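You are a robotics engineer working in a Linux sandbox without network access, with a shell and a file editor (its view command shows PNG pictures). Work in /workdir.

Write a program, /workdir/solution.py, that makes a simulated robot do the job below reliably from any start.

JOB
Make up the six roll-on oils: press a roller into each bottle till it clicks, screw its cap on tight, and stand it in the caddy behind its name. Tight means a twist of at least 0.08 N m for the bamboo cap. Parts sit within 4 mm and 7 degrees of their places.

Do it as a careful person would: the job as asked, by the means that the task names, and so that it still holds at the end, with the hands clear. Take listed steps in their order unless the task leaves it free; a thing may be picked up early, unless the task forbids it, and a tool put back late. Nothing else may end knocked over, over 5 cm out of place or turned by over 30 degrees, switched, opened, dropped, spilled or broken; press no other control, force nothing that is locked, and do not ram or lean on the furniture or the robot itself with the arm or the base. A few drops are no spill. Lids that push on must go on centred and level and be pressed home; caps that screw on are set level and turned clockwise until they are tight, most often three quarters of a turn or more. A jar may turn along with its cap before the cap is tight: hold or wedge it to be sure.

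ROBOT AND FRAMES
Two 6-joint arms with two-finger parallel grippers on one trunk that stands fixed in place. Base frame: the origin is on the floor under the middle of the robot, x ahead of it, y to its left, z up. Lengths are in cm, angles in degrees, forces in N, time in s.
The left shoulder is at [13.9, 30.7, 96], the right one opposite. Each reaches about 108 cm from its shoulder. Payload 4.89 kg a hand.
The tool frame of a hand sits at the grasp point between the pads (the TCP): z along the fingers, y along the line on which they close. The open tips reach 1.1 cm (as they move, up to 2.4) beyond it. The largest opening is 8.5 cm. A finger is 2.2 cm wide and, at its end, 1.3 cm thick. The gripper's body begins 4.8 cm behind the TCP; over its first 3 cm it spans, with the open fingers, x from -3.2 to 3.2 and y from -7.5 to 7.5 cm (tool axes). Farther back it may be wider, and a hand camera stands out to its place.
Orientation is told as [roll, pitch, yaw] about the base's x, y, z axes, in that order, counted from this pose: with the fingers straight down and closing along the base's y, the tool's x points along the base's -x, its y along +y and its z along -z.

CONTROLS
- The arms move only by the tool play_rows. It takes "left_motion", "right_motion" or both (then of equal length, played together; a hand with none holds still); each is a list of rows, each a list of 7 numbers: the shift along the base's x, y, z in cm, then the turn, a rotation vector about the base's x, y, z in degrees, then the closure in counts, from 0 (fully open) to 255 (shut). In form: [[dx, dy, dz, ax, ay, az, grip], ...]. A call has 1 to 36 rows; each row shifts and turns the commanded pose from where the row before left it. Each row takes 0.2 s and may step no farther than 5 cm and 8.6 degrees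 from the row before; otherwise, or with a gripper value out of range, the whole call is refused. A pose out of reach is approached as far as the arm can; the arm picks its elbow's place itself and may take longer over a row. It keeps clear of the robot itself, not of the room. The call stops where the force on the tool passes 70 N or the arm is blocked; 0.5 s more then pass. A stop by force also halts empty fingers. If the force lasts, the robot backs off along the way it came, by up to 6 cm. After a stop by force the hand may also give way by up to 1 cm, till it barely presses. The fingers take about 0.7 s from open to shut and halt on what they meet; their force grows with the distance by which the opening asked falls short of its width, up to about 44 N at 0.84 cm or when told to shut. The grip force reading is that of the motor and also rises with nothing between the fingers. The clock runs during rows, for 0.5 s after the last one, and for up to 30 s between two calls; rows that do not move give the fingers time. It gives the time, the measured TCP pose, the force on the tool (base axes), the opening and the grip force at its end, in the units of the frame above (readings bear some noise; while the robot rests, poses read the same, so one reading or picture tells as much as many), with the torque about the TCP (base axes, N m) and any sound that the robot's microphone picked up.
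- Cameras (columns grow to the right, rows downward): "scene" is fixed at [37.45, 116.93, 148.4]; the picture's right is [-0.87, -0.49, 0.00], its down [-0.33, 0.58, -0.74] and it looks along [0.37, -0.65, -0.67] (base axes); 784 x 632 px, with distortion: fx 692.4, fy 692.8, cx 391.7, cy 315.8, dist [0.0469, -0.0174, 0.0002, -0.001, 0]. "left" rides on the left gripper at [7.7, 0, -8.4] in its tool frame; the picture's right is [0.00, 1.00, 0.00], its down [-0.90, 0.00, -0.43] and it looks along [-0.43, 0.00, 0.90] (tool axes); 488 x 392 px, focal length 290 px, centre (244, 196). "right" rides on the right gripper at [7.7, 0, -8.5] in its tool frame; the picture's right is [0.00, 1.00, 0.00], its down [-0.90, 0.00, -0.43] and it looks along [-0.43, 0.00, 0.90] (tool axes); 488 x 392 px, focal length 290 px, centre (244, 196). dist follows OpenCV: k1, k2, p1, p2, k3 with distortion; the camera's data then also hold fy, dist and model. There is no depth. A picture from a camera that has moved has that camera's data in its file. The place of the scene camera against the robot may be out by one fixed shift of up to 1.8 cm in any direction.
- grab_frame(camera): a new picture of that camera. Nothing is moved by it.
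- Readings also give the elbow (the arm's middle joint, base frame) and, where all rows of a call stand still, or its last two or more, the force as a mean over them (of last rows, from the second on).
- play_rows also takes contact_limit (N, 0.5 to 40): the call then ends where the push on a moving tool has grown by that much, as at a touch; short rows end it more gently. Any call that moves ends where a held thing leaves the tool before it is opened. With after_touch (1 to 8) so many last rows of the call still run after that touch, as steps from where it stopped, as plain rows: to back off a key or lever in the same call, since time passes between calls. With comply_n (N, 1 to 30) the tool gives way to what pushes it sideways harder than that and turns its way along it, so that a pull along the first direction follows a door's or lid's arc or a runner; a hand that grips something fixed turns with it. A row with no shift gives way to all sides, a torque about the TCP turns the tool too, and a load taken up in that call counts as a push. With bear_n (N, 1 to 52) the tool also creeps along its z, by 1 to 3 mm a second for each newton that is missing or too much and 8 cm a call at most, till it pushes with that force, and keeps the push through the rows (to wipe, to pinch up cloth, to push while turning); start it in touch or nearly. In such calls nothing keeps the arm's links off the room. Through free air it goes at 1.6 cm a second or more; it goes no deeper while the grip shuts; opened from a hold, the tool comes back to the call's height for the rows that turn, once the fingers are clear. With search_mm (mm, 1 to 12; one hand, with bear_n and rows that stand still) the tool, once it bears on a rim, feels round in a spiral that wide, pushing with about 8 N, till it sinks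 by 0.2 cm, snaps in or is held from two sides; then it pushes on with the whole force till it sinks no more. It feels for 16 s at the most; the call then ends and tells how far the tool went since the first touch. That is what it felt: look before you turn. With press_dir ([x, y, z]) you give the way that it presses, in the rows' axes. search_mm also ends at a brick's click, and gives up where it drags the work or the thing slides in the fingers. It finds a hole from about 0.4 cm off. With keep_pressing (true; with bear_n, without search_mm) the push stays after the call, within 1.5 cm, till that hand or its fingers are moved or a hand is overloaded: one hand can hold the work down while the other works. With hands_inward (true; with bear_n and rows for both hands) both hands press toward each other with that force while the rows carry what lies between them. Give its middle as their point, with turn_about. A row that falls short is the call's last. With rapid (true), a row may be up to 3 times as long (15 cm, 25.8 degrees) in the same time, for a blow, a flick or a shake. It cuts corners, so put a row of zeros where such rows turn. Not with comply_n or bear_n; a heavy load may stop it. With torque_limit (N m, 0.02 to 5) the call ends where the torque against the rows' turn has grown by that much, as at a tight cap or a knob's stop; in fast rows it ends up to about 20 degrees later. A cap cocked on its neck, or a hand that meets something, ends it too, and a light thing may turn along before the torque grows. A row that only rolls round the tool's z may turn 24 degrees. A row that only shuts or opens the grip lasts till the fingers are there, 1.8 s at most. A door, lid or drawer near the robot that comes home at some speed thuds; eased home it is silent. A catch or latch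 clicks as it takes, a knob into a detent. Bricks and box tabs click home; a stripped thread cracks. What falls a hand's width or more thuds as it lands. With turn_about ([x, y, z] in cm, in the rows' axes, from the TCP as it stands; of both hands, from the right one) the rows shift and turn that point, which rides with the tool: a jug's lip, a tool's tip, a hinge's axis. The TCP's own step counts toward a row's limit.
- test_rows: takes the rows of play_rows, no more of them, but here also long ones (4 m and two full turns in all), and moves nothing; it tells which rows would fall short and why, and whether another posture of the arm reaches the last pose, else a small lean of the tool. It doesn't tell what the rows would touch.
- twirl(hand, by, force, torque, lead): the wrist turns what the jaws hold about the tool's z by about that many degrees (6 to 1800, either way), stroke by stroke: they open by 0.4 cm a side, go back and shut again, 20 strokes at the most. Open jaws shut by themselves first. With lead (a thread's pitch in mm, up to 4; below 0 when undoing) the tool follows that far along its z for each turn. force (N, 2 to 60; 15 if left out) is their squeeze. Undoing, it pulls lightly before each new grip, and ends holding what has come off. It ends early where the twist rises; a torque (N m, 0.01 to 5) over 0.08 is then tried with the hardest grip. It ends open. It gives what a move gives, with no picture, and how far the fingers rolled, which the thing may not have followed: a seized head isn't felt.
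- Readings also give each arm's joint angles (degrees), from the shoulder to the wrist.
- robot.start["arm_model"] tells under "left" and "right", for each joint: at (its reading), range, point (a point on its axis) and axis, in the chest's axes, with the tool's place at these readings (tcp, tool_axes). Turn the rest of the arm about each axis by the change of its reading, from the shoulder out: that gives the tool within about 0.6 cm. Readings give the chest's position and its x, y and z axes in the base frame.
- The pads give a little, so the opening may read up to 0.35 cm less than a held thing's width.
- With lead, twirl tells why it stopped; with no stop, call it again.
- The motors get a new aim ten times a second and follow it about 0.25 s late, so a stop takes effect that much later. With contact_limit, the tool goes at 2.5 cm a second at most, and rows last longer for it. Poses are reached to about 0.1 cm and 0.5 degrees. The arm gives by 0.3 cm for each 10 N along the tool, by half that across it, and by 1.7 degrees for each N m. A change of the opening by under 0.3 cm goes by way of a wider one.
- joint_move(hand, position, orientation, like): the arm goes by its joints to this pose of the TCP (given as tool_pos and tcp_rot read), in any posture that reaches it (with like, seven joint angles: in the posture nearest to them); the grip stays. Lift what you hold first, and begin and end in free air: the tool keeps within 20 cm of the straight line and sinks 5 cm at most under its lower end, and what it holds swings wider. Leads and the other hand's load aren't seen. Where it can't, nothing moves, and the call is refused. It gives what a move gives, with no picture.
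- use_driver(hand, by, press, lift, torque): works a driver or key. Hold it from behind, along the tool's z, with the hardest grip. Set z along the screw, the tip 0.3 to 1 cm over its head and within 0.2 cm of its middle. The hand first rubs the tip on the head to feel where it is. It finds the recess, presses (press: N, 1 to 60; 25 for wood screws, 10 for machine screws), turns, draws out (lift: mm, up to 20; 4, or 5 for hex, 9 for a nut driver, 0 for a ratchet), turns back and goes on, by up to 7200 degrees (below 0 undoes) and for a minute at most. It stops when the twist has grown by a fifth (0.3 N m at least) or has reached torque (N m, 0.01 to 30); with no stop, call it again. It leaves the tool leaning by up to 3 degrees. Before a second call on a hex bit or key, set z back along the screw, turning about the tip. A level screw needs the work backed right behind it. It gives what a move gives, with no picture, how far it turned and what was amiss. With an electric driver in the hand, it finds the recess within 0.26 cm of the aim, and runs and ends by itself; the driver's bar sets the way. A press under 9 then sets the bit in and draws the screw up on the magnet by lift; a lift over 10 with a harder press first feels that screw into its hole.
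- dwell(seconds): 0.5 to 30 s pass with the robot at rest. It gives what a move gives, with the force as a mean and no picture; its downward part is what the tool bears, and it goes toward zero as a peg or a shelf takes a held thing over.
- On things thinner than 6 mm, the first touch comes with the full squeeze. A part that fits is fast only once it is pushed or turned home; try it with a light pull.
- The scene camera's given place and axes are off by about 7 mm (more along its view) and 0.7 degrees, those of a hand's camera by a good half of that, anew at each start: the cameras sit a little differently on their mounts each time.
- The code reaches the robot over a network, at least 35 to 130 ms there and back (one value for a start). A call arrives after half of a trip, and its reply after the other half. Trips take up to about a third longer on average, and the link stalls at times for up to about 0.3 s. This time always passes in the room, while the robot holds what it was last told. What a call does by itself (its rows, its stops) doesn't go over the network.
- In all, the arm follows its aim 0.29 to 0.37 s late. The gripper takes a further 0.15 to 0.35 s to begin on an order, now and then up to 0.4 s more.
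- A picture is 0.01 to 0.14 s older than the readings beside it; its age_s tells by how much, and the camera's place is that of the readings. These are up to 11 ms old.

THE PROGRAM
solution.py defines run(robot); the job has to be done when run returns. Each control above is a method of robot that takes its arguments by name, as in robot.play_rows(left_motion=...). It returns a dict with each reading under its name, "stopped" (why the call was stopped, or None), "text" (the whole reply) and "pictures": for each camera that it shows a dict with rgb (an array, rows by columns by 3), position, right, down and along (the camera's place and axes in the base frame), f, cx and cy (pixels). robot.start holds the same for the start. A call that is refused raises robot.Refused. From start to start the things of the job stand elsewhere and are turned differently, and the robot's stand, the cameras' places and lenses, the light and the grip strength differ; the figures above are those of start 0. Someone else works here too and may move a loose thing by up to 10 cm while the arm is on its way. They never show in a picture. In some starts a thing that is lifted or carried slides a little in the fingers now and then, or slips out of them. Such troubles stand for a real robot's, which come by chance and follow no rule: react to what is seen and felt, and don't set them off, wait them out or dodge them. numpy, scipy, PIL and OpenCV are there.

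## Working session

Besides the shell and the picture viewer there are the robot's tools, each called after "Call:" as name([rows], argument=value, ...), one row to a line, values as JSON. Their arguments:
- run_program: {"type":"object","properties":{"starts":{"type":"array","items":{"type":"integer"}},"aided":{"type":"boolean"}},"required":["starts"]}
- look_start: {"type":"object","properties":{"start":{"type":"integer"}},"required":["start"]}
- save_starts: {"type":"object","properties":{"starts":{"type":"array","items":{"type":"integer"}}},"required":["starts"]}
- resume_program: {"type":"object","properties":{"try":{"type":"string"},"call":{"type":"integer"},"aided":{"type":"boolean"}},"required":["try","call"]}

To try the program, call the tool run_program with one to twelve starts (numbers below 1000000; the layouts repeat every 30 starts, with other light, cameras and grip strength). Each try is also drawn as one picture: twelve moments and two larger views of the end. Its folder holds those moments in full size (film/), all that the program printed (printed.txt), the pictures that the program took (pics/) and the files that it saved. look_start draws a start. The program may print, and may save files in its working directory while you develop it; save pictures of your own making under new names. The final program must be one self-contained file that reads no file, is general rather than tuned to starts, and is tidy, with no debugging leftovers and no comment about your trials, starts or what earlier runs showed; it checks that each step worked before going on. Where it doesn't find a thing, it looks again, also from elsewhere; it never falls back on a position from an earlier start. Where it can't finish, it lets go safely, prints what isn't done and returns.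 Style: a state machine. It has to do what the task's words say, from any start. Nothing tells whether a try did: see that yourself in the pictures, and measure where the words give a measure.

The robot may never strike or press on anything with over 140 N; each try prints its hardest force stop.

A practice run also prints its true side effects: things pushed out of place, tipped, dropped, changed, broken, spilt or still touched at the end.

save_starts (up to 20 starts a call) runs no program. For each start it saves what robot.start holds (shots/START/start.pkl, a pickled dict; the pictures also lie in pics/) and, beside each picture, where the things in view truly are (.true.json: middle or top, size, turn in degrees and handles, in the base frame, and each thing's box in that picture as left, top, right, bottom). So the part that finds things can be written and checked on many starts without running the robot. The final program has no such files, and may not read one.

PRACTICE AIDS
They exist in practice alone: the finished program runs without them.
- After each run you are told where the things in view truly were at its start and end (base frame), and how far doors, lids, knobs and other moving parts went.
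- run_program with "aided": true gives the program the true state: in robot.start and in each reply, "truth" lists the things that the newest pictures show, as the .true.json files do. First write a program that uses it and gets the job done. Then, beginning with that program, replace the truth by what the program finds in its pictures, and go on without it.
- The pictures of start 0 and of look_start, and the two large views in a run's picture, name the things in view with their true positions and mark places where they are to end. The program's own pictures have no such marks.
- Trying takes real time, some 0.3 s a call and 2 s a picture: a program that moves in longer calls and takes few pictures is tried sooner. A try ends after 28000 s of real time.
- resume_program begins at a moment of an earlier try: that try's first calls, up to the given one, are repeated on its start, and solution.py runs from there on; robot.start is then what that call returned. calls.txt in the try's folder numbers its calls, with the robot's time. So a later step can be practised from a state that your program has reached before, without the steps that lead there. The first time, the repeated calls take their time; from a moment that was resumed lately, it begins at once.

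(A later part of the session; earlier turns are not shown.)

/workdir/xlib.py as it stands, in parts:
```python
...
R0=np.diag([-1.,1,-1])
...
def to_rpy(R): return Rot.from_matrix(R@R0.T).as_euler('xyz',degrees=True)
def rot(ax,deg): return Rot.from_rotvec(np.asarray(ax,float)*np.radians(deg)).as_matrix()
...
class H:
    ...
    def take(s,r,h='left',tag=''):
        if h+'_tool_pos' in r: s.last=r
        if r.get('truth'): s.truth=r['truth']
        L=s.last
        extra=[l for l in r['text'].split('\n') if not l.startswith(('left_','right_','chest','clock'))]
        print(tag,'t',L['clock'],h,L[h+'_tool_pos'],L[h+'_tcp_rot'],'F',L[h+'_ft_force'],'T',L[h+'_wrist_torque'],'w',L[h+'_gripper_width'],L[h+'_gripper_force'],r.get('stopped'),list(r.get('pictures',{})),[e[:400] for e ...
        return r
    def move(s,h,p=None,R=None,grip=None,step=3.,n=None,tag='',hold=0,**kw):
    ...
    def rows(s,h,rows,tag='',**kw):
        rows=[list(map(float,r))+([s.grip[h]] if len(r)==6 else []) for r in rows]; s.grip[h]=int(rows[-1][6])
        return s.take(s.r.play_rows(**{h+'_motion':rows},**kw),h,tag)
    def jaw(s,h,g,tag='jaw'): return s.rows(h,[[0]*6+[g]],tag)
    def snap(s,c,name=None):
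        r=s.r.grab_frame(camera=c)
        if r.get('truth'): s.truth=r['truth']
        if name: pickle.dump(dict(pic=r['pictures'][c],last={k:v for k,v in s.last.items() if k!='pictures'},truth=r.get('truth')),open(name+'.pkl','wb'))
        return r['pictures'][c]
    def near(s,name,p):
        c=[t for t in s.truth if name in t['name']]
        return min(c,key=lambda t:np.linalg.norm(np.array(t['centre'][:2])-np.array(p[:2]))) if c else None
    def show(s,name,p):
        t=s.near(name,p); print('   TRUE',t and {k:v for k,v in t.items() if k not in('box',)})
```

Call:
run_program(starts=[0], aided=true)

```text
start 0: the program ran to its end; ended at 27 s after 20 calls; force stops 0; side effects: ro roller0 is still touched; picture: runs/002_start0/film.png
truly, at the start (base frame, cm): walnut oil caddy middle [91.2, 49.1, 75.6], turned -76.0 degrees; red roll-on bottle middle [77.2, 55.4, 77.7], turned -46.0 degrees; orange roll-on bottle middle [65.9, 48.5, 77.7], turned 58.0 degrees; yellow roll-on bottle middle [73.1, 47.9, 77.7], turned 28.0 degrees; green roll-on bottle middle [79.8, 41.8, 77.7], turned 107.0 degrees; blue roll-on bottle middle [66.8, 57.6, 77.7], turned -114.0 degrees; purple roll-on bottle middle [75.2, 60.9, 77.7], turned -91.0 degrees; roller insert middle [63.6, 73.8, 75.1], turned -122.0 degrees; bamboo cap middle [72.9, 29.1, 75.6], turned -96.0 degrees; roller insert middle [80.1, 60.6, 75.1], turned 129.0 degrees; bamboo cap middle [67.0, 30.8, 75.6], turned -120.0 degrees; roller insert middle [92.6, 73.6, 75.1], turned 145.0 degrees; bamboo cap middle [73.8, 13.0, 75.6], turned -70.0 degrees; roller insert middle [92.8, 77.1, 75.1], turned -95.0 degrees; bamboo cap middle [67.6, 43.1, 75.6], turned -103.0 degrees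; roller insert middle [83.2, 97.0, 75.1], turned 85.0 degrees
truly, at the end (base frame, cm): walnut oil caddy middle [91.2, 49.1, 75.6], turned -76.0 degrees; red roll-on bottle middle [77.2, 55.4, 77.7], turned -46.0 degrees; orange roll-on bottle middle [65.9, 48.5, 77.7], turned 58.0 degrees; yellow roll-on bottle middle [73.1, 47.9, 77.7], turned 28.0 degrees; green roll-on bottle middle [79.8, 41.8, 77.7], turned 107.0 degrees; blue roll-on bottle middle [66.8, 57.6, 77.7], turned -114.0 degrees; purple roll-on bottle middle [75.2, 60.9, 77.7], turned -91.0 degrees; roller insert middle [63.6, 73.7, 89.7], turned -122.0 degrees; bamboo cap middle [72.9, 29.1, 75.6], turned -96.0 degrees; roller insert middle [80.1, 60.6, 75.1], turned 129.0 degrees; bamboo cap middle [67.0, 30.8, 75.6], turned -120.0 degrees; roller insert middle [92.6, 73.6, 75.1], turned 145.0 degrees; bamboo cap middle [73.8, 13.0, 75.6], turned -70.0 degrees; roller insert middle [92.8, 77.1, 75.1], turned -95.0 degrees; bamboo cap middle [67.6, 43.1, 75.6], turned -103.0 degrees; roller insert middle [83.2, 97.0, 75.1], turned 85.0 degrees
.51 0.1 None [] ["left joints allow a turn about the tool's z of: [140.0, -200.0]"]
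b t 10.4 left [63.58, 73.72, 88.05] [0.0, -0.2, 0.0] F [0.2, 0.6, -0.1] T [-0.03, -0.03, -0.04] w 8.51 0.0 None [] ["left joints allow a turn about the tool's z of: [130.0, -210.0]"]
b t 12.2 left [63.65, 73.82, 78.12] [0.0, 0.0, 0.0] F [1.3, 0.0, 0.2] T [-0.02, -0.02, -0.03] w 8.51 0.1 None [] ["left joints allow a turn about the tool's z of: [130.0, -210.0]"]
b t 14.1 left [63.59, 73.86, 76.3] [0.0, 0.0, 0.0] F [-3.5, -2.7, 17.9] T [-0.06, 0.07, -0.06] w 3.55 2.6 None [] ["left joints allow a turn about the tool's z of: [130.0, -210.0]"]
jaw t 16.3 left [63.64, 73.84, 76.42] [0.1, -0.1, 0.0] F [-1.6, -2.1, 19.5] T [-0.12, 0.09, 0.02] w 1.49 43.4 None [] ["left joints allow a turn about the tool's z of: [130.0, -210.0]"]
   TRUE {'name': 'roller insert', 'centre': [63.6, 73.8, 75.1], 'size': [1.5, 1.5, 2.2], 'yaw': -122.0, 'tilt': 0, 'foot_top_z': [74.0, 76.2]}
up t 18.5 left [63.65, 73.66, 90.99] [-0.1, 0.3, 0.0] F [-0.3, 0.7, -0.1] T [0.0, 0.03, 0.0] w 1.49 43.9 None [] ["left joints allow a turn about the tool's z of: [130.0, -210.0]"]
   TRUE {'name': 'roller insert', 'centre': [63.6, 73.7, 89.7], 'size': [1.5, 1.5, 2.2], 'yaw': -122.0, 'tilt': 0, 'foot_top_z': [88.6, 90.8]}
[   0.   80. -145.]
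r t 20.2 right [47.98, 4.97, 100.06] [0.0, -0.2, 0.0] F [-0.6, -0.3, 0.4] T [-0.01, 0.0, 0.02] w 8.5 0.1 None [] ["right joints allow a turn about the tool's z of: [140.0, -210.0]"]
 t 24.8 right [51.98, 9.96, 89.99] [0.4, 79.9, -144.7] F [0.4, -0.7, -0.5] T [0.0, -0.04, 0.01] w 8.5 0.0 None [] []
clock: 24.8
left_tool_pos: [63.66, 73.68, 91.0]
left_tcp_rot: [-0.1, 0.3, 0.0]
left_ft_force: [-0.8, 0.3, -0.2]
left_wrist_torque: [0.0, -0.02, -0.02]
left_gripper_width: 1.49
left_gripper_force: 43.7
left_joint angles: [-40.5, 27.9, 0.0, 90.0, 117.6, 90.1, -40.5]
left_elbow: [21.52, 54.45, 133.7]
right_tool_pos: [51.98, 9.96, 89.99]
right_tcp_rot: [0.4, 79.9, -144.7]
right_ft_force: [0.4, -0.7, -0.5]
right_wrist_torque: [0.0, -0.04, 0.01]
right_gripper_width: 8.5
right_gripper_force: 0.0
right_joint angles: [38.7, 28.5, 0.0, 109.8, 38.2, -93.7, 0.6]
right_elbow: [21.32, -28.94, 133.19]
chest position: [-0.01, 0.01, 96.0]
chest axes: [[1.0, 0.0, 0.0], [0.0, 1.0, 0.0], [0.0, 0.0, 1.0]]
r t 26.9 right [60.03, 20.05, 78.13] [0.4, 79.9, -144.7] F [0.4, 0.1, -0.4] T [0.01, -0.01, -0.01] w 8.5 0.1 None [] ["right joints allow a turn about the tool's z of: [170.0, -170.0]"]
24.22981357574463
```

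```bash
cd /workdir; ls -R runs/002_start0 | head -60; head -30 runs/002_start0/printed.txt | cut -c1-250; cat runs/002_start0/calls.txt | cut -c1-200
cat > mont.py <<'E'
import sys
from PIL import Image
def mont(files,out,cols=3,scale=1,crop=None):
    ims=[Image.open(f).convert('RGB') if isinstance(f,str) else Image.fromarray(f) for f in files]
    if crop: ims=[i.crop(crop) for i in ims]
    ims=[i.resize((int(i.width*scale),int(i.height*scale)),Image.LANCZOS) for i in ims]
    w=max(i.width for i in ims);h=max(i.height for i in ims)
    W=Image.new('RGB',(w*min(cols,len(ims)),h*((len(ims)+cols-1)//cols)))
    for k,i in enumerate(ims): W.paste(i,(w*(k%cols),h*(k//cols)))
    W.save(out)
if __name__=='__main__':
    mont(sys.argv[4:],sys.argv[1],int(sys.argv[2]),float(sys.argv[3]))
E
python3 mont.py v/a.png 3 1 $(ls runs/002_start0/pics/*left.png runs/002_start0/pics/*right.png | grep -v 000_)
```

```text
runs/002_start0:
calls.txt
film
film.png
pics
printed.txt
s1.pkl
s2.pkl
s3.pkl
s4.pkl
s5.pkl
s6.pkl
s7.pkl
s8.pkl
s9.pkl
solution.py

runs/002_start0/film:
00_0s.png
01_8s.png
02_8s.png
03_14s.png
04_14s.png
05_20s.png
06_20s.png
07_27s.png
08_27s.png
09_27s.png
10_27s.png
11_27s.png

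runs/002_start0/pics:
000_left.json
000_left.png
000_right.json
000_right.png
000_scene.json
000_scene.png
002_left.json
002_left.png
004_left.json
004_left.png
007_left.json
007_left.png
010_left.json
010_left.png
013_left.json
013_left.png
015_left.json
015_left.png
017_left.json
017_left.png
023_right.json
023_right.png
024_scene.json
024_scene.png
a t 2.4 left [71.75, 50.33, 100.11] [0.0, 0.1, 0.0] F [-0.1, 0.4, 0.5] T [0.02, 0.04, 0.01] w 8.51 0.1 None [] ["left joints allow a turn about the tool's z of: [150.0, -190.0]"]
1.44179105758667
clock: 2.4
left_tool_pos: [71.75, 50.33, 100.11]
left_tcp_rot: [0.0, 0.1, 0.0]
left_ft_force: [-0.1, 0.4, 0.5]
left_wrist_torque: [0.02, 0.04, 0.01]
left_gripper_width: 8.51
left_gripper_force: 0.1
left_joint angles: [-18.9, 23.9, 0.0, 81.7, 105.5, 90.1, -18.8]
left_elbow: [22.39, 46.76, 134.53]
right_tool_pos: [56.04, 0.94, 101.92]
right_tcp_rot: [0.0, -0.1, 0.0]
right_ft_force: [-0.4, -0.4, 0.3]
right_wrist_torque: [0.01, 0.0, -0.01]
right_gripper_width: 8.5
right_gripper_force: 0.0
right_joint angles: [28.9, 22.7, 0.0, 80.7, 103.5, 90.0, 28.9]
right_elbow: [19.99, -33.74, 135.4]
left joints allow a turn about the tool's z of: [150.0, -190.0]
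chest position: [-0.01, 0.01, 96.0]
chest axes: [[1.0, -0.0001, 0.0], [0.0001, 1.0, 0.0], [0.0, 0.0, 1.0]]
2.2831478118896484
b t 4.8 left [88.19, 49.68, 91.87] [0.0, 0.1, 0.0] F [-0.1, 0.6, -0.5] T [-0.02, 0.04, -0.03] w 8.51 0.1 None [] ["left joints allow a turn about the tool's z of: [160.0, -190.0]"]
b t 7.6 left [87.96, 74.97, 91.98] [-0.1, -0.1, 0.0] F [-0.2, 0.3, 0.7] T [-0.02, -0.02, 0.02] w 8.51 0.1 None [] ["left joints allow a turn about the tool's z of: [140.0, -200.0]"]
b t 10.4 left [63.58, 73.72, 88.05] [0.0, -0.2, 0.0] F [0.2, 0.6, -0.1] T [-0.03, -0.03, -0.04] w 8.51 0.0 None [] ["left joints allow a turn about the tool's z of: [130.0, -210.0]"]
b t 12.2 left [63.65, 73.82, 78.12] [0.0, 0.0, 0.0] F [1.3, 0.0, 0.2] T [-0.02, -0.02, -0.03] w 8.51 0.1 None [] ["left joints allow a turn about the tool's z of: [130.0, -210.0]"]
b t 14.1 left [63.59, 73.86, 76.3] [0.0, 0.0, 0.0] F [-3.5, -2.7, 17.9] T [-0.06, 0.07, -0.06] w 3.55 2.6 None [] ["left joints allow a turn about the tool's z of: [130.0, -210.0]"]
jaw t 16.3 left [63.64, 73.84, 76.42] [0.1, -0.1, 0.0] F [-1.6, -2.1, 19.5] T [-0.12, 0.09, 0.02] w 1.49 43.4 None [] ["left joints allow a turn about the tool's z of: [130.0, -210.0]"]
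   TRUE {'name': 'roller insert', 'centre': [63.6, 73.8, 75.1], 'size': [1.5, 1.5, 2.2], 'yaw': -122.0, 'tilt': 0, 'foot_top_z': [74.0, 76.2]}
1 2.4 s play_rows
2 2.5 s grab_frame
3 4.8 s play_rows
4 5.0 s grab_frame
5 7.6 s play_rows
6 7.8 s grab_frame
7 10.4 s play_rows
8 12.2 s play_rows
9 12.4 s grab_frame
10 14.1 s play_rows
11 14.2 s grab_frame
12 16.3 s play_rows
13 16.5 s grab_frame
14 18.5 s play_rows
15 18.6 s grab_frame
16 20.2 s play_rows
17 24.8 s joint_move
18 26.9 s play_rows
19 27.1 s grab_frame
20 27.2 s grab_frame
```

View /workdir/v/a.png

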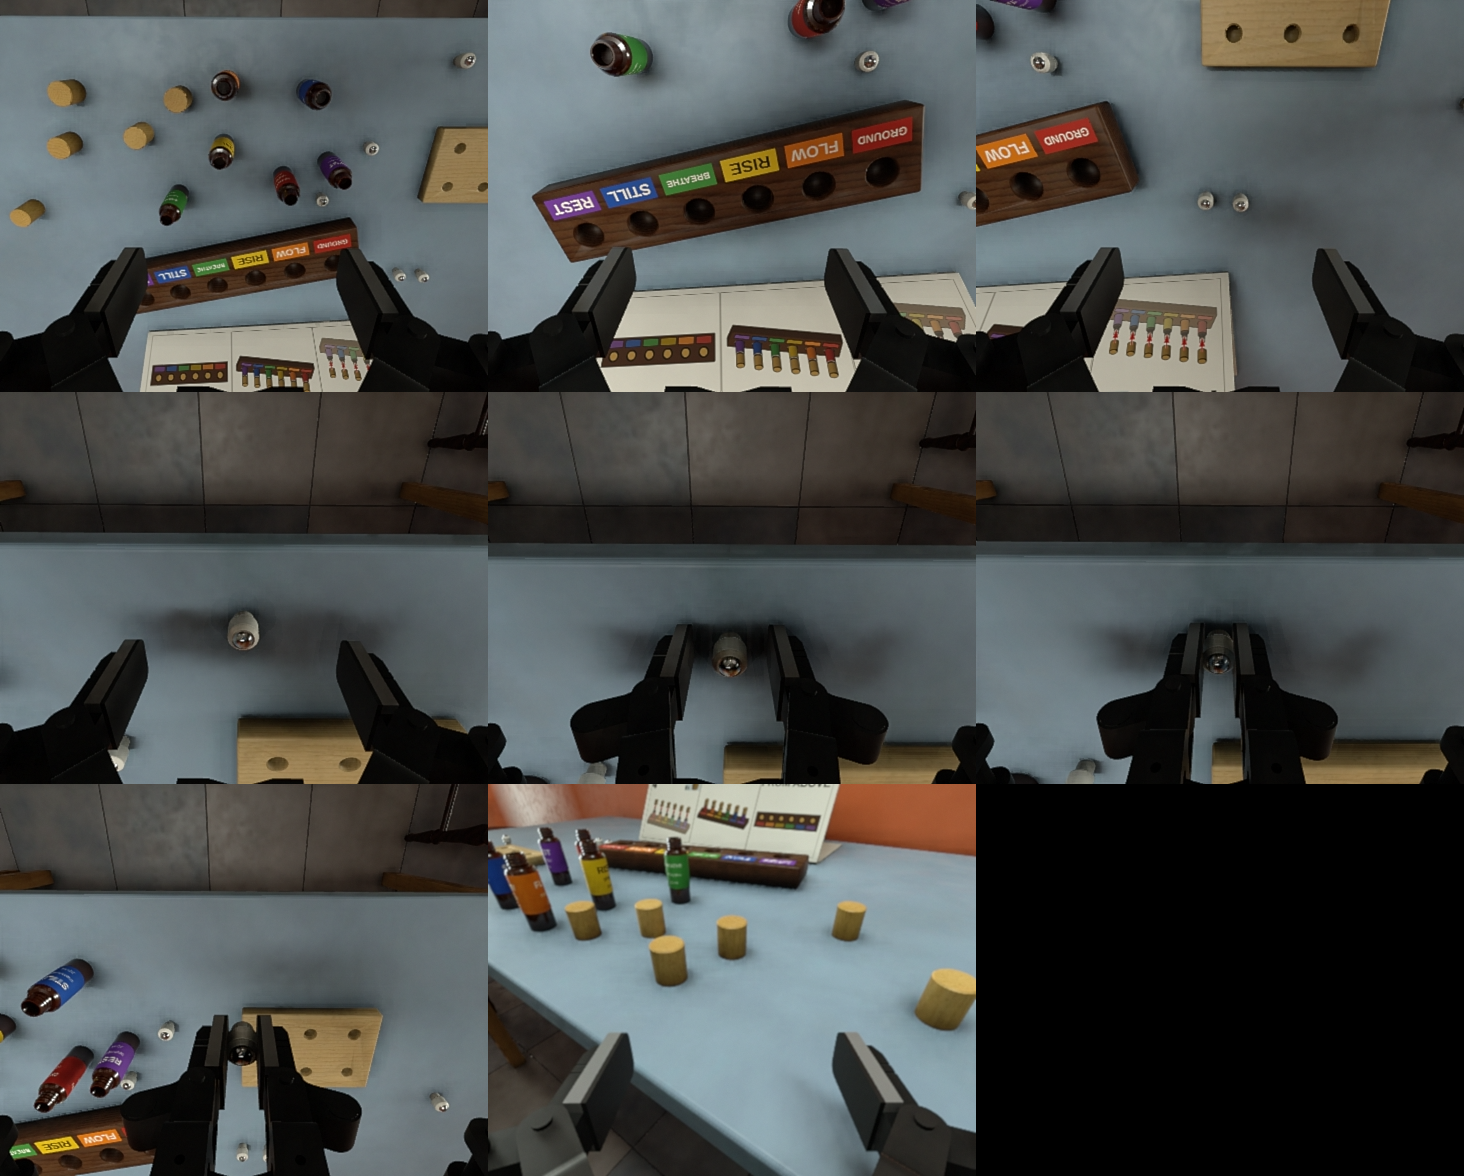

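```bash
cd /workdir; sed -i "s/if not l.startswith(('left_','right_','chest','clock'))/if not l.startswith(('left_','right_','chest','clock','left joints','right joints'))/" xlib.py
cat >> xlib.py <<'E'
def cnt(w): return int(np.clip(round(255*(1-w/8.5)),0,255))
def goto(h,hand,p,R=None,**kw):
    h.move(hand,p,R,**kw); return h.move(hand,p,R,n=1,tag=' fix')
E
cat > e2.py <<'E'
def run(robot):
    h=H(robot)
    B=np.array([64.,21.,77.2])
    R=rot(Z,30)@rot(Y,-82)@R0@rot(Z,180)
    h.move('right',[48,5,100],tag='r')
    h.take(robot.joint_move(hand='right',position=[50,12,88],orientation=list(to_rpy(R)),like=[37.6,60.1,0,70.7,30.7,-82.7,-1.3]),'right')
    h.move('right',B-R[:,2]*12,R,grip=cnt(4.6),tag='r')
    goto(h,'right',B-R[:,2]*1.2,R,tag='r')
    goto(h,'left',[66.8,57.6,88],R0,grip=cnt(4.2))
    goto(h,'left',[66.8,57.6,81.0],R0)
    h.jaw('left',255); h.snap('left','b1'); h.show('blue',[66,57])
    Rl=rot(Z,30)@R0
    h.move('left',[66.8,57.6,90],R0)
    goto(h,'left',[64,21,90],Rl); h.snap('right','b2');h.snap('left','b3'); h.show('blue',[66,57])
    goto(h,'left',[64,21,81.5],Rl)
    h.move('left',[64,21,80.5],Rl,contact_limit=3,n=4,tag='down')
    h.snap('right','b4'); h.show('blue',[66,57])
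    h.jaw('left',cnt(4.2))
    h.move('left',[64,21,88],Rl)
    h.jaw('right',255)
    h.snap('right','b5'); h.snap('left','b6'); h.snap('scene','b7');h.show('blue',[66,57])
    h.move('left',[64,21,92],Rl)
    goto(h,'left',[63.6,73.8,90],R0,grip=cnt(3))
    goto(h,'left',[63.6,73.8,77.55],R0)
    h.jaw('left',255); h.snap('left','b8')
    h.move('left',[63.6,73.8,90],R0)
    b=h.near('blue',[64,21])['centre']
    goto(h,'left',[b[0],b[1],90],Rl)
    goto(h,'left',[b[0],b[1],85.5],Rl)
    h.snap('right','b9'); h.snap('left','b10'); h.snap('scene','b11');h.show('blue',[66,57]); h.show('roller',b)
E
cat xlib.py e2.py > solution.py
```

```text
(no output)
```

Call:
run_program(starts=[0], aided=true)

```text
start 0: the program ran to its end; ended at 56 s after 41 calls; force stops 0; side effects: ro roller0 is still touched; ro bottle blue is still touched; picture: runs/003_start0/film.png
truly, at the start (base frame, cm): walnut oil caddy middle [91.2, 49.1, 75.6], turned -76.0 degrees; red roll-on bottle middle [77.2, 55.4, 77.7], turned -46.0 degrees; orange roll-on bottle middle [65.9, 48.5, 77.7], turned 58.0 degrees; yellow roll-on bottle middle [73.1, 47.9, 77.7], turned 28.0 degrees; green roll-on bottle middle [79.8, 41.8, 77.7], turned 107.0 degrees; blue roll-on bottle middle [66.8, 57.6, 77.7], turned -114.0 degrees; purple roll-on bottle middle [75.2, 60.9, 77.7], turned -91.0 degrees; roller insert middle [63.6, 73.8, 75.1], turned -122.0 degrees; bamboo cap middle [72.9, 29.1, 75.6], turned -96.0 degrees; roller insert middle [80.1, 60.6, 75.1], turned 129.0 degrees; bamboo cap middle [67.0, 30.8, 75.6], turned -120.0 degrees; roller insert middle [92.6, 73.6, 75.1], turned 145.0 degrees; bamboo cap middle [73.8, 13.0, 75.6], turned -70.0 degrees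; roller insert middle [92.8, 77.1, 75.1], turned -95.0 degrees; bamboo cap middle [67.6, 43.1, 75.6], turned -103.0 degrees; roller insert middle [83.2, 97.0, 75.1], turned 85.0 degrees
truly, at the end (base frame, cm): walnut oil caddy middle [91.2, 49.1, 75.6], turned -76.0 degrees; red roll-on bottle middle [77.2, 55.4, 77.7], turned -46.0 degrees; orange roll-on bottle middle [65.9, 48.5, 77.7], turned 58.0 degrees; yellow roll-on bottle middle [73.1, 47.9, 77.7], turned 28.0 degrees; green roll-on bottle middle [79.8, 41.8, 77.7], turned 107.0 degrees; blue roll-on bottle middle [64.0, 21.0, 77.7], turned -84.0 degrees; purple roll-on bottle middle [75.2, 60.9, 77.7], turned -91.0 degrees; roller insert middle [64.0, 20.9, 83.2], turned -92.0 degrees; bamboo cap middle [72.9, 29.1, 75.6], turned -96.0 degrees; roller insert middle [80.1, 60.6, 75.1], turned 129.0 degrees; bamboo cap middle [67.0, 30.8, 75.6], turned -120.0 degrees; roller insert middle [92.6, 73.6, 75.1], turned 145.0 degrees; bamboo cap middle [73.8, 13.0, 75.6], turned -70.0 degrees; roller insert middle [92.8, 77.1, 75.1], turned -95.0 degrees; bamboo cap middle [67.6, 43.1, 75.6], turned -103.0 degrees; roller insert middle [83.2, 97.0, 75.1], turned 85.0 degrees
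anged by as much as was asked; the commanded pose now lies on the row's line, as far along as the tool got [] ["stopped in row 4 (left hand): the force on the tool changed by as much as was asked; the commanded pose now lies on the row's line, as far along as the tool got"]
   TRUE {'name': 'blue roll-on bottle', 'centre': [64.1, 20.9, 77.7], 'size': [2.6, 2.6, 7.4], 'yaw': -85.0, 'tilt': 0, 'foot_top_z': [74.0, 81.4]}
jaw t 30.5 left [64.12, 20.98, 80.91] [0.0, -0.1, 29.8] F [0.5, -0.2, 0.3] T [-0.01, 0.03, 0.0] w 4.23 0.0 None [] []
 t 31.9 left [64.0, 21.14, 88.07] [0.0, -0.2, 29.9] F [-0.8, 0.7, -0.4] T [-0.03, 0.03, 0.03] w 4.23 0.1 None [] []
jaw t 34.2 right [62.94, 20.39, 77.39] [0.0, 81.8, -149.9] F [-0.6, 0.0, -0.1] T [0.05, -0.01, 0.01] w 2.54 43.7 None [] []
   TRUE {'name': 'blue roll-on bottle', 'centre': [64.0, 21.0, 77.7], 'size': [2.6, 2.6, 7.4], 'yaw': -84.0, 'tilt': 0, 'foot_top_z': [74.0, 81.4]}
 t 36.0 left [64.0, 21.01, 92.03] [-0.1, 0.1, 30.3] F [-0.4, 0.0, 0.4] T [0.01, -0.05, 0.0] w 4.23 0.1 None [] []
 t 40.4 left [63.6, 73.62, 90.12] [0.1, 0.1, 0.1] F [-0.5, -0.6, -0.5] T [-0.06, -0.02, 0.03] w 3.04 0.0 None [] []
 fix t 41.5 left [63.65, 73.82, 89.95] [0.2, 0.1, 0.1] F [-0.4, 0.5, 1.2] T [0.01, -0.02, 0.02] w 3.04 0.0 None [] []
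 t 43.3 left [63.51, 73.93, 77.6] [-0.2, -0.2, 0.1] F [-0.1, 0.4, -1.0] T [-0.03, 0.01, 0.0] w 3.04 0.0 None [] []
 fix t 44.3 left [63.67, 73.79, 77.47] [-0.1, -0.2, 0.1] F [0.1, 0.5, 0.1] T [0.01, 0.01, 0.01] w 3.04 0.1 None [] []
jaw t 45.9 left [63.67, 73.79, 77.47] [-0.1, -0.2, -0.4] F [0.1, 0.2, -0.1] T [0.0, 0.0, 0.0] w 1.51 44.3 None [] []
 t 47.9 left [63.74, 73.74, 89.89] [0.3, 0.1, 0.1] F [0.3, 0.4, 1.0] T [-0.02, 0.0, -0.03] w 1.51 43.9 None [] []
 t 52.4 left [63.77, 21.04, 90.13] [0.1, 0.0, 30.0] F [-0.5, 0.0, -0.4] T [0.02, 0.01, -0.01] w 1.51 43.8 None [] []
 fix t 53.4 left [64.05, 20.99, 90.0] [0.1, 0.0, 30.0] F [0.3, 0.1, 0.6] T [0.0, 0.04, -0.01] w 1.51 44.2 None [] []
 t 54.6 left [63.87, 20.99, 85.46] [-0.5, 0.0, 30.0] F [0.2, 0.1, -0.4] T [0.0, 0.0, 0.03] w 1.51 44.2 None [] []
 fix t 55.7 left [64.06, 20.98, 85.53] [0.1, 0.0, 30.0] F [0.6, -0.3, 0.3] T [-0.02, -0.02, 0.02] w 1.51 44.0 None [] []
   TRUE {'name': 'blue roll-on bottle', 'centre': [64.0, 21.0, 77.7], 'size': [2.6, 2.6, 7.4], 'yaw': -84.0, 'tilt': 0, 'foot_top_z': [74.0, 81.4]}
   TRUE {'name': 'roller insert', 'centre': [64.0, 20.9, 83.2], 'size': [1.5, 1.5, 2.2], 'yaw': -92.0, 'tilt': 0, 'foot_top_z': [82.0, 84.3]}
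```

```bash
cd /workdir; d=$(ls -d runs/* | tail -1); cut -c1-220 $d/printed.txt | head -32; tail -1 $d/calls.txt; python3 mont.py v/a.png 3 1 $(ls $d/pics/*left.png $d/pics/*right.png | grep -v 000_); python3 mont.py v/b.png 2 1 $(ls $d/pics/*scene.png | grep -v 000_)
```

```text
r t 1.6 right [48.23, 5.05, 99.99] [0.0, -0.1, 0.0] F [-0.5, -0.4, -1.2] T [-0.03, -0.02, 0.01] w 8.5 0.0 None [] []
 t 6.4 right [50.0, 12.01, 87.98] [0.2, 82.2, -149.6] F [0.6, -0.5, -0.5] T [0.03, -0.03, -0.01] w 8.5 0.1 None [] []
r t 8.0 right [53.6, 15.1, 78.89] [0.2, 81.8, -150.2] F [-0.2, -0.3, -0.1] T [0.01, 0.02, -0.01] w 4.63 0.1 None [] []
r t 9.6 right [62.99, 20.47, 77.4] [0.2, 81.9, -149.7] F [1.1, 0.0, -0.6] T [-0.03, 0.03, 0.0] w 4.63 0.1 None [] []
 fix t 10.6 right [62.96, 20.37, 77.4] [0.1, 81.8, -149.8] F [-0.3, 0.2, 0.5] T [-0.01, -0.02, 0.01] w 4.63 0.0 None [] []
 t 13.2 left [66.88, 57.6, 88.14] [0.2, -0.1, 0.0] F [1.1, -0.3, 1.0] T [0.0, -0.02, -0.03] w 4.24 0.0 None [] []
 fix t 14.3 left [66.69, 57.66, 87.93] [-0.1, 0.3, 0.0] F [0.6, 0.7, -0.2] T [0.01, -0.03, -0.01] w 4.24 0.1 None [] []
 t 15.7 left [66.82, 57.49, 81.12] [-0.3, -0.2, 0.0] F [0.4, 0.9, -0.7] T [0.01, 0.01, 0.0] w 4.24 0.1 None [] []
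 fix t 16.7 left [66.85, 57.62, 80.89] [0.1, 0.0, 0.0] F [0.3, -0.2, 0.2] T [0.01, 0.0, 0.01] w 4.24 0.1 None [] []
jaw t 18.4 left [66.85, 57.61, 80.9] [0.1, 0.0, 0.0] F [0.8, -0.6, 0.0] T [0.03, -0.01, 0.01] w 2.59 43.9 None [] []
   TRUE {'name': 'blue roll-on bottle', 'centre': [66.8, 57.6, 77.7], 'size': [2.6, 2.6, 7.4], 'yaw': -114.0, 'tilt': 0, 'foot_top_z': [74.0, 81.4]}
 t 20.1 left [66.95, 57.69, 90.03] [0.1, 0.0, 0.0] F [-0.3, -0.4, -1.0] T [-0.01, 0.01, -0.01] w 2.59 43.9 None [] []
 t 23.5 left [63.71, 21.08, 89.63] [0.0, -0.1, 29.9] F [-0.4, -0.5, -0.1] T [-0.01, -0.03, 0.0] w 2.59 43.3 None [] []
 fix t 24.5 left [64.01, 20.99, 90.07] [0.0, -0.1, 29.9] F [-0.4, 0.0, -0.6] T [0.04, -0.02, 0.01] w 2.59 43.8 None [] []
   TRUE {'name': 'blue roll-on bottle', 'centre': [64.0, 21.0, 86.9], 'size': [2.6, 2.6, 7.4], 'yaw': -85.0, 'tilt': 0, 'foot_top_z': [83.2, 90.6]}
 t 26.2 left [63.94, 20.88, 81.5] [0.0, 0.4, 30.4] F [0.1, 0.5, -0.4] T [0.0, -0.01, 0.04] w 2.59 43.7 None [] []
 fix t 27.3 left [64.05, 21.05, 81.5] [0.0, -0.1, 29.9] F [-1.6, -0.5, 0.1] T [-0.01, -0.03, 0.02] w 2.59 43.8 None [] []
down t 28.9 left [64.12, 20.98, 80.9] [0.0, -0.1, 29.8] F [-0.3, 0.3, 0.4] T [0.02, 0.03, -0.01] w 2.59 43.8 stopped in row 4 (left hand): the force on the tool changed by as much as was asked; the commanded pose now lie
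   TRUE {'name': 'blue roll-on bottle', 'centre': [64.1, 20.9, 77.7], 'size': [2.6, 2.6, 7.4], 'yaw': -85.0, 'tilt': 0, 'foot_top_z': [74.0, 81.4]}
jaw t 30.5 left [64.12, 20.98, 80.91] [0.0, -0.1, 29.8] F [0.5, -0.2, 0.3] T [-0.01, 0.03, 0.0] w 4.23 0.0 None [] []
 t 31.9 left [64.0, 21.14, 88.07] [0.0, -0.2, 29.9] F [-0.8, 0.7, -0.4] T [-0.03, 0.03, 0.03] w 4.23 0.1 None [] []
jaw t 34.2 right [62.94, 20.39, 77.39] [0.0, 81.8, -149.9] F [-0.6, 0.0, -0.1] T [0.05, -0.01, 0.01] w 2.54 43.7 None [] []
   TRUE {'name': 'blue roll-on bottle', 'centre': [64.0, 21.0, 77.7], 'size': [2.6, 2.6, 7.4], 'yaw': -84.0, 'tilt': 0, 'foot_top_z': [74.0, 81.4]}
 t 36.0 left [64.0, 21.01, 92.03] [-0.1, 0.1, 30.3] F [-0.4, 0.0, 0.4] T [0.01, -0.05, 0.0] w 4.23 0.1 None [] []
 t 40.4 left [63.6, 73.62, 90.12] [0.1, 0.1, 0.1] F [-0.5, -0.6, -0.5] T [-0.06, -0.02, 0.03] w 3.04 0.0 None [] []
 fix t 41.5 left [63.65, 73.82, 89.95] [0.2, 0.1, 0.1] F [-0.4, 0.5, 1.2] T [0.01, -0.02, 0.02] w 3.04 0.0 None [] []
 t 43.3 left [63.51, 73.93, 77.6] [-0.2, -0.2, 0.1] F [-0.1, 0.4, -1.0] T [-0.03, 0.01, 0.0] w 3.04 0.0 None [] []
 fix t 44.3 left [63.67, 73.79, 77.47] [-0.1, -0.2, 0.1] F [0.1, 0.5, 0.1] T [0.01, 0.01, 0.01] w 3.04 0.1 None [] []
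jaw t 45.9 left [63.67, 73.79, 77.47] [-0.1, -0.2, -0.4] F [0.1, 0.2, -0.1] T [0.0, 0.0, 0.0] w 1.51 44.3 None [] []
 t 47.9 left [63.74, 73.74, 89.89] [0.3, 0.1, 0.1] F [0.3, 0.4, 1.0] T [-0.02, 0.0, -0.03] w 1.51 43.9 None [] []
 t 52.4 left [63.77, 21.04, 90.13] [0.1, 0.0, 30.0] F [-0.5, 0.0, -0.4] T [0.02, 0.01, -0.01] w 1.51 43.8 None [] []
 fix t 53.4 left [64.05, 20.99, 90.0] [0.1, 0.0, 30.0] F [0.3, 0.1, 0.6] T [0.0, 0.04, -0.01] w 1.51 44.2 None [] []
41 56.1 s grab_frame
```

View /workdir/v/a.png

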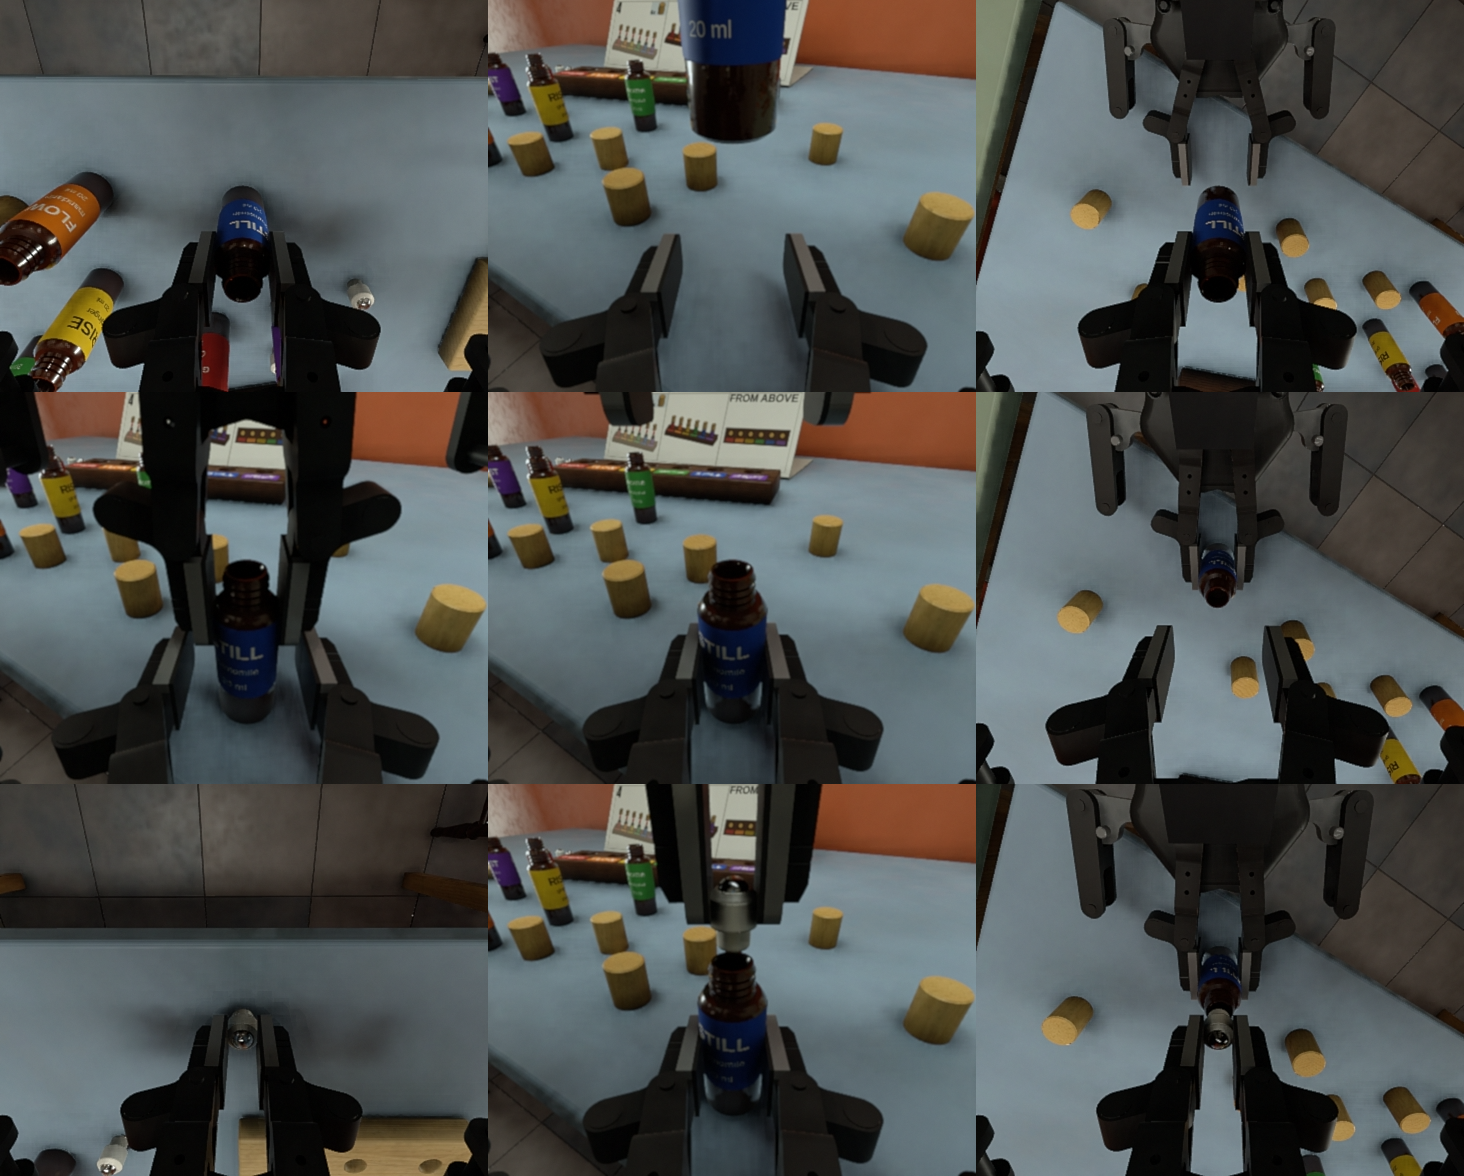

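```bash
cd /workdir; cat > e3.py <<'E'
def run(robot):
    h=H(robot)
    b=[64,21]
    h.rows('left',[[0]*6]*3,'hold')
    h.rows('left',[[0,0,-.3,0,0,0]]*2+[[0]*6]*3,'d'); h.show('roller',b)
    for i in range(16):
        r=h.rows('left',[[0,0,-.15,0,0,0]]+[[0]*6]*3,'d'); t=h.near('roller',b); 
        if i%3==2: h.snap('right','c%d'%i); h.show('roller',b)
        if r['left_ft_force'][2]>45 or 'click' in r['text']: break
    print(r['text'], r.keys())
    h.snap('right','c20'); h.show('roller',b); h.show('blue',b)
    h.jaw('left',cnt(3))
    h.move('left',[64,21,90]); h.snap('right','c21');h.show('roller',b); h.show('blue',b)
    Rl=rot(Z,30)@R0
    h.move('left',[72.9,29.1,90],Rl,grip=cnt(4),hold=2)
    h.move('left',[72.9,29.1,77.8],Rl,hold=2)
    h.jaw('left',255); h.snap('left','c22')
    h.move('left',[72.9,29.1,90],Rl)
    h.move('left',[64,21,90],Rl,hold=2)
    h.move('left',[64,21,87],Rl,hold=2)
    h.snap('right','c23');h.snap('left','c24');h.show('cap',b)
E
cat xlib.py e3.py > solution.py
```

```text
(no output)
```

Call:
resume_program(try="runs/003_start0", call=41, aided=true)

```text
start 0: the program ran to its end; ended at 102 s after 36 calls; force stops 0; side effects: ro cap0 is still touched; ro bottle blue is still touched; picture: runs/004_start0/film.png
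truly, at the start (base frame, cm): walnut oil caddy middle [91.2, 49.1, 75.6], turned -76.0 degrees; red roll-on bottle middle [77.2, 55.4, 77.7], turned -46.0 degrees; orange roll-on bottle middle [65.9, 48.5, 77.7], turned 58.0 degrees; yellow roll-on bottle middle [73.1, 47.9, 77.7], turned 28.0 degrees; green roll-on bottle middle [79.8, 41.8, 77.7], turned 107.0 degrees; blue roll-on bottle middle [66.8, 57.6, 77.7], turned -114.0 degrees; purple roll-on bottle middle [75.2, 60.9, 77.7], turned -91.0 degrees; roller insert middle [63.6, 73.8, 75.1], turned -122.0 degrees; bamboo cap middle [72.9, 29.1, 75.6], turned -96.0 degrees; roller insert middle [80.1, 60.6, 75.1], turned 129.0 degrees; bamboo cap middle [67.0, 30.8, 75.6], turned -120.0 degrees; roller insert middle [92.6, 73.6, 75.1], turned 145.0 degrees; bamboo cap middle [73.8, 13.0, 75.6], turned -70.0 degrees; roller insert middle [92.8, 77.1, 75.1], turned -95.0 degrees; bamboo cap middle [67.6, 43.1, 75.6], turned -103.0 degrees; roller insert middle [83.2, 97.0, 75.1], turned 85.0 degrees
truly, at the end (base frame, cm): walnut oil caddy middle [91.2, 49.1, 75.6], turned -76.0 degrees; red roll-on bottle middle [77.2, 55.4, 77.7], turned -46.0 degrees; orange roll-on bottle middle [65.9, 48.5, 77.7], turned 58.0 degrees; yellow roll-on bottle middle [73.1, 47.9, 77.7], turned 28.0 degrees; green roll-on bottle middle [79.8, 41.8, 77.7], turned 107.0 degrees; blue roll-on bottle middle [64.0, 21.0, 77.7], turned -85.0 degrees; purple roll-on bottle middle [75.2, 60.9, 77.7], turned -91.0 degrees; roller insert middle [64.0, 21.0, 81.7], turned -93.0 degrees; bamboo cap middle [63.9, 21.0, 84.8], turned -96.0 degrees; roller insert middle [80.1, 60.6, 75.1], turned 129.0 degrees; bamboo cap middle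 [67.0, 30.8, 75.6], turned -120.0 degrees; roller insert middle [92.6, 73.6, 75.1], turned 145.0 degrees; bamboo cap middle [73.8, 13.0, 75.6], turned -70.0 degrees; roller insert middle [92.8, 77.1, 75.1], turned -95.0 degrees; bamboo cap middle [67.6, 43.1, 75.6], turned -103.0 degrees; roller insert middle [83.2, 97.0, 75.1], turned 85.0 degrees
wrist_torque: [0.11, 0.21, -0.06]
right_gripper_width: 2.56
right_gripper_force: 43.8
right_joint angles: [41.6, 56.5, 0.0, 80.6, 38.7, -101.4, 2.0]
right_elbow: [31.99, -17.72, 119.46]
left joints allow a turn about the tool's z of: [210.0, -130.0]
chest position: [-0.07, -0.03, 96.0]
chest axes: [[1.0, 0.0, 0.0007], [0.0, 1.0, 0.0002], [-0.0007, -0.0002, 1.0]] dict_keys(['stopped', 'text', 'clock', 'left_tool_pos', 'left_tcp_rot', 'left_ft_force', 'left_mean force', 'left_wrist_torque', 'left_gripper_width', 'left_gripper_force', 'left_joint angles', 'left_elbow', 'right_tool_pos', 'right_tcp_rot', 'right_ft_force', 'right_mean force', 'right_wrist_torque', 'right_gripper_width', 'right_gripper_force', 'right_joint angles', 'right_elbow', "left joints allow a turn about the tool's z of", 'chest position', 'chest axes', 'truth', 'pictures'])
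   TRUE {'name': 'roller insert', 'centre': [64.2, 20.9, 81.7], 'size': [1.5, 1.5, 2.2], 'yaw': -93.0, 'tilt': 0, 'foot_top_z': [80.6, 82.8]}
   TRUE {'name': 'blue roll-on bottle', 'centre': [64.1, 20.9, 77.7], 'size': [2.6, 2.6, 7.4], 'yaw': -85.0, 'tilt': 0, 'foot_top_z': [74.0, 81.4]}
jaw t 88.6 left [64.13, 21.01, 84.06] [0.0, -0.3, 30.0] F [-0.2, -0.1, 0.4] T [0.0, 0.01, 0.02] w 3.04 0.0 None [] []
 t 89.8 left [63.83, 20.94, 88.42] [0.0, 0.2, 30.0] F [0.1, -0.1, 0.5] T [-0.01, -0.04, 0.0] w 3.04 0.0 None [] []
   TRUE {'name': 'roller insert', 'centre': [64.0, 21.0, 81.7], 'size': [1.5, 1.5, 2.2], 'yaw': -93.0, 'tilt': 0, 'foot_top_z': [80.6, 82.9]}
   TRUE {'name': 'blue roll-on bottle', 'centre': [64.0, 21.0, 77.7], 'size': [2.6, 2.6, 7.4], 'yaw': -85.0, 'tilt': 0, 'foot_top_z': [74.0, 81.4]}
 t 92.2 left [72.99, 29.06, 90.22] [0.0, -0.1, 30.0] F [0.3, 0.4, 1.0] T [0.01, 0.0, 0.0] w 4.08 0.0 None [] []
 t 94.4 left [72.87, 29.16, 77.71] [0.1, 0.0, 30.0] F [0.4, -0.2, 0.0] T [-0.05, -0.02, 0.04] w 4.08 0.0 None [] []
jaw t 96.0 left [72.87, 29.16, 77.71] [0.1, 0.0, 30.0] F [-0.8, 0.2, -1.4] T [0.02, 0.0, 0.01] w 2.57 43.7 None [] []
 t 98.0 left [73.11, 29.05, 89.9] [0.1, 0.1, 30.0] F [0.0, 0.1, 0.3] T [0.04, 0.02, 0.02] w 2.57 44.2 None [] []
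 t 100.3 left [63.99, 21.04, 90.17] [0.1, 0.0, 30.0] F [0.9, -0.5, -0.3] T [0.03, -0.03, 0.04] w 2.57 44.4 None [] []
 t 101.9 left [63.84, 20.94, 86.95] [0.1, 0.0, 30.0] F [0.3, -0.4, -1.0] T [-0.02, 0.0, 0.0] w 2.57 44.0 None [] []
   TRUE {'name': 'bamboo cap', 'centre': [63.9, 21.0, 84.8], 'size': [2.6, 2.6, 3.1], 'yaw': -96.0, 'tilt': 0, 'foot_top_z': [83.2, 86.4]}
```

```bash
cd /workdir; d=$(ls -d runs/* | tail -1); echo $d; cut -c1-260 $d/printed.txt | head -50 | grep -v '^left_\|^right_\|^chest'; tail -1 $d/calls.txt; python3 -c "
import glob,mont
f=sorted(glob.glob('$d/pics/*right.png')+glob.glob('$d/pics/*left.png'))[-8:]
print(f)
mont.mont(f,'v/a.png',4,2.2,(164,70,324,310))"
```

```text
runs/004_start0
hold t 56.9 left [64.0, 21.03, 85.55] [0.1, 0.1, 30.0] F [-0.5, -0.5, 0.7] T [0.03, -0.02, -0.03] w 1.48 43.5 None [] []
d t 58.7 left [64.04, 20.97, 84.98] [0.1, 0.1, 30.0] F [-0.3, -0.1, 0.1] T [0.02, -0.01, -0.05] w 1.48 43.7 None [] []
   TRUE {'name': 'roller insert', 'centre': [64.0, 20.9, 82.7], 'size': [1.5, 1.5, 2.2], 'yaw': -92.0, 'tilt': 0, 'foot_top_z': [81.5, 83.8]}
d t 60.4 left [64.1, 20.99, 84.81] [0.1, 0.1, 30.0] F [-0.7, 0.8, -0.1] T [-0.01, 0.01, 0.02] w 1.48 43.7 None [] []
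d t 62.0 left [64.09, 20.97, 84.67] [0.1, 0.1, 30.0] F [0.2, 0.0, 0.4] T [0.01, -0.02, -0.02] w 1.48 43.3 None [] []
d t 63.6 left [64.12, 20.94, 84.47] [0.1, 0.1, 30.0] F [0.8, 0.4, -0.1] T [0.03, 0.01, -0.02] w 1.48 44.0 None [] []
   TRUE {'name': 'roller insert', 'centre': [64.1, 20.9, 82.1], 'size': [1.5, 1.5, 2.2], 'yaw': -92.0, 'tilt': 0, 'foot_top_z': [81.0, 83.3]}
d t 65.3 left [64.06, 20.93, 84.4] [0.2, 0.0, 30.0] F [1.9, 1.1, 0.5] T [0.04, -0.04, 0.02] w 1.48 43.3 None [] []
d t 67.0 left [64.06, 20.95, 84.18] [0.1, 0.1, 30.0] F [0.5, 1.2, 0.5] T [0.04, -0.01, 0.01] w 1.48 44.1 None [] []
d t 68.7 left [64.07, 20.96, 84.16] [0.1, 0.1, 30.0] F [0.9, 0.7, 2.5] T [0.05, -0.02, -0.01] w 1.48 43.6 None [] []
   TRUE {'name': 'roller insert', 'centre': [64.0, 20.9, 81.8], 'size': [1.5, 1.5, 2.2], 'yaw': -93.0, 'tilt': 0, 'foot_top_z': [80.7, 83.0]}
d t 70.4 left [64.07, 20.99, 84.06] [0.1, 0.0, 30.0] F [0.6, 1.9, 3.1] T [-0.03, -0.03, -0.01] w 1.48 43.7 None [] ['heard: snap']
d t 72.0 left [64.11, 20.97, 84.06] [0.2, 0.1, 30.0] F [-2.1, 2.2, 7.5] T [0.07, 0.04, 0.0] w 1.48 43.4 None [] []
d t 73.7 left [64.12, 20.98, 84.05] [0.1, 0.1, 30.0] F [-2.4, 1.3, 12.6] T [0.01, 0.07, -0.02] w 1.48 43.5 None [] []
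   TRUE {'name': 'roller insert', 'centre': [64.1, 20.9, 81.7], 'size': [1.5, 1.5, 2.2], 'yaw': -93.0, 'tilt': 0, 'foot_top_z': [80.6, 82.9]}
d t 75.5 left [64.14, 20.97, 84.05] [0.1, 0.1, 30.0] F [-2.7, 1.4, 17.5] T [0.0, 0.08, 0.0] w 1.48 43.9 None [] []
d t 77.1 left [64.13, 20.95, 84.05] [0.1, -0.1, 30.0] F [-2.5, 2.5, 18.2] T [0.06, 0.06, -0.01] w 1.48 43.8 None [] []
d t 78.7 left [64.16, 20.96, 84.05] [0.1, 0.0, 30.0] F [-4.0, 2.4, 21.8] T [0.06, 0.11, -0.01] w 1.48 44.2 None [] []
   TRUE {'name': 'roller insert', 'centre': [64.1, 20.9, 81.7], 'size': [1.5, 1.5, 2.2], 'yaw': -93.0, 'tilt': 0, 'foot_top_z': [80.6, 82.9]}
d t 80.5 left [64.19, 20.95, 84.04] [0.1, 0.0, 30.0] F [-5.3, 2.3, 24.4] T [0.03, 0.19, 0.0] w 1.48 43.9 None [] []
d t 82.1 left [64.2, 20.97, 84.05] [0.1, 0.0, 30.0] F [-5.5, 2.9, 28.0] T [0.06, 0.21, -0.02] w 1.48 44.3 None [] []
d t 83.7 left [64.2, 20.94, 84.05] [0.1, -0.2, 30.0] F [-5.0, 2.8, 30.4] T [0.07, 0.14, -0.01] w 1.48 43.8 None [] []
   TRUE {'name': 'roller insert', 'centre': [64.2, 20.9, 81.7], 'size': [1.5, 1.5, 2.2], 'yaw': -93.0, 'tilt': 0, 'foot_top_z': [80.6, 82.8]}
d t 85.6 left [64.22, 20.93, 84.04] [0.0, -0.2, 30.0] F [-5.8, 3.3, 34.8] T [0.08, 0.16, 0.03] w 1.48 44.0 None [] []
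clock: 85.6
left joints allow a turn about the tool's z of: [210.0, -130.0]
   TRUE {'name': 'roller insert', 'centre': [64.2, 20.9, 81.7], 'size': [1.5, 1.5, 2.2], 'yaw': -93.0, 'tilt': 0, 'foot_top_z': [80.6, 82.8]}
   TRUE {'name': 'blue roll-on bottle', 'centre': [64.1, 20.9, 77.7], 'size': [2.6, 2.6, 7.4], 'yaw': -85.0, 'tilt': 0, 'foot_top_z': [74.0, 81.4]}
jaw t 88.6 left [64.13, 21.01, 84.06] [0.0, -0.3, 30.0] F [-0.2, -0.1, 0.4] T [0.0, 0.01, 0.02] w 3.04 0.0 None [] []
 t 89.8 left [63.83, 20.94, 88.42] [0.0, 0.2, 30.0] F [0.1, -0.1, 0.5] T [-0.01, -0.04, 0.0] w 3.04 0.0 None [] []
77 102.2 s grab_frame
['runs/004_start0/pics/067_right.png', 'runs/004_start0/pics/072_right.png', 'runs/004_start0/pics/077_right.png', 'runs/004_start0/pics/080_right.png', 'runs/004_start0/pics/083_right.png', 'runs/004_start0/pics/088_left.png', 'runs/004_start0/pics/093_right.png', 'runs/004_start0/pics/094_left.png']
```

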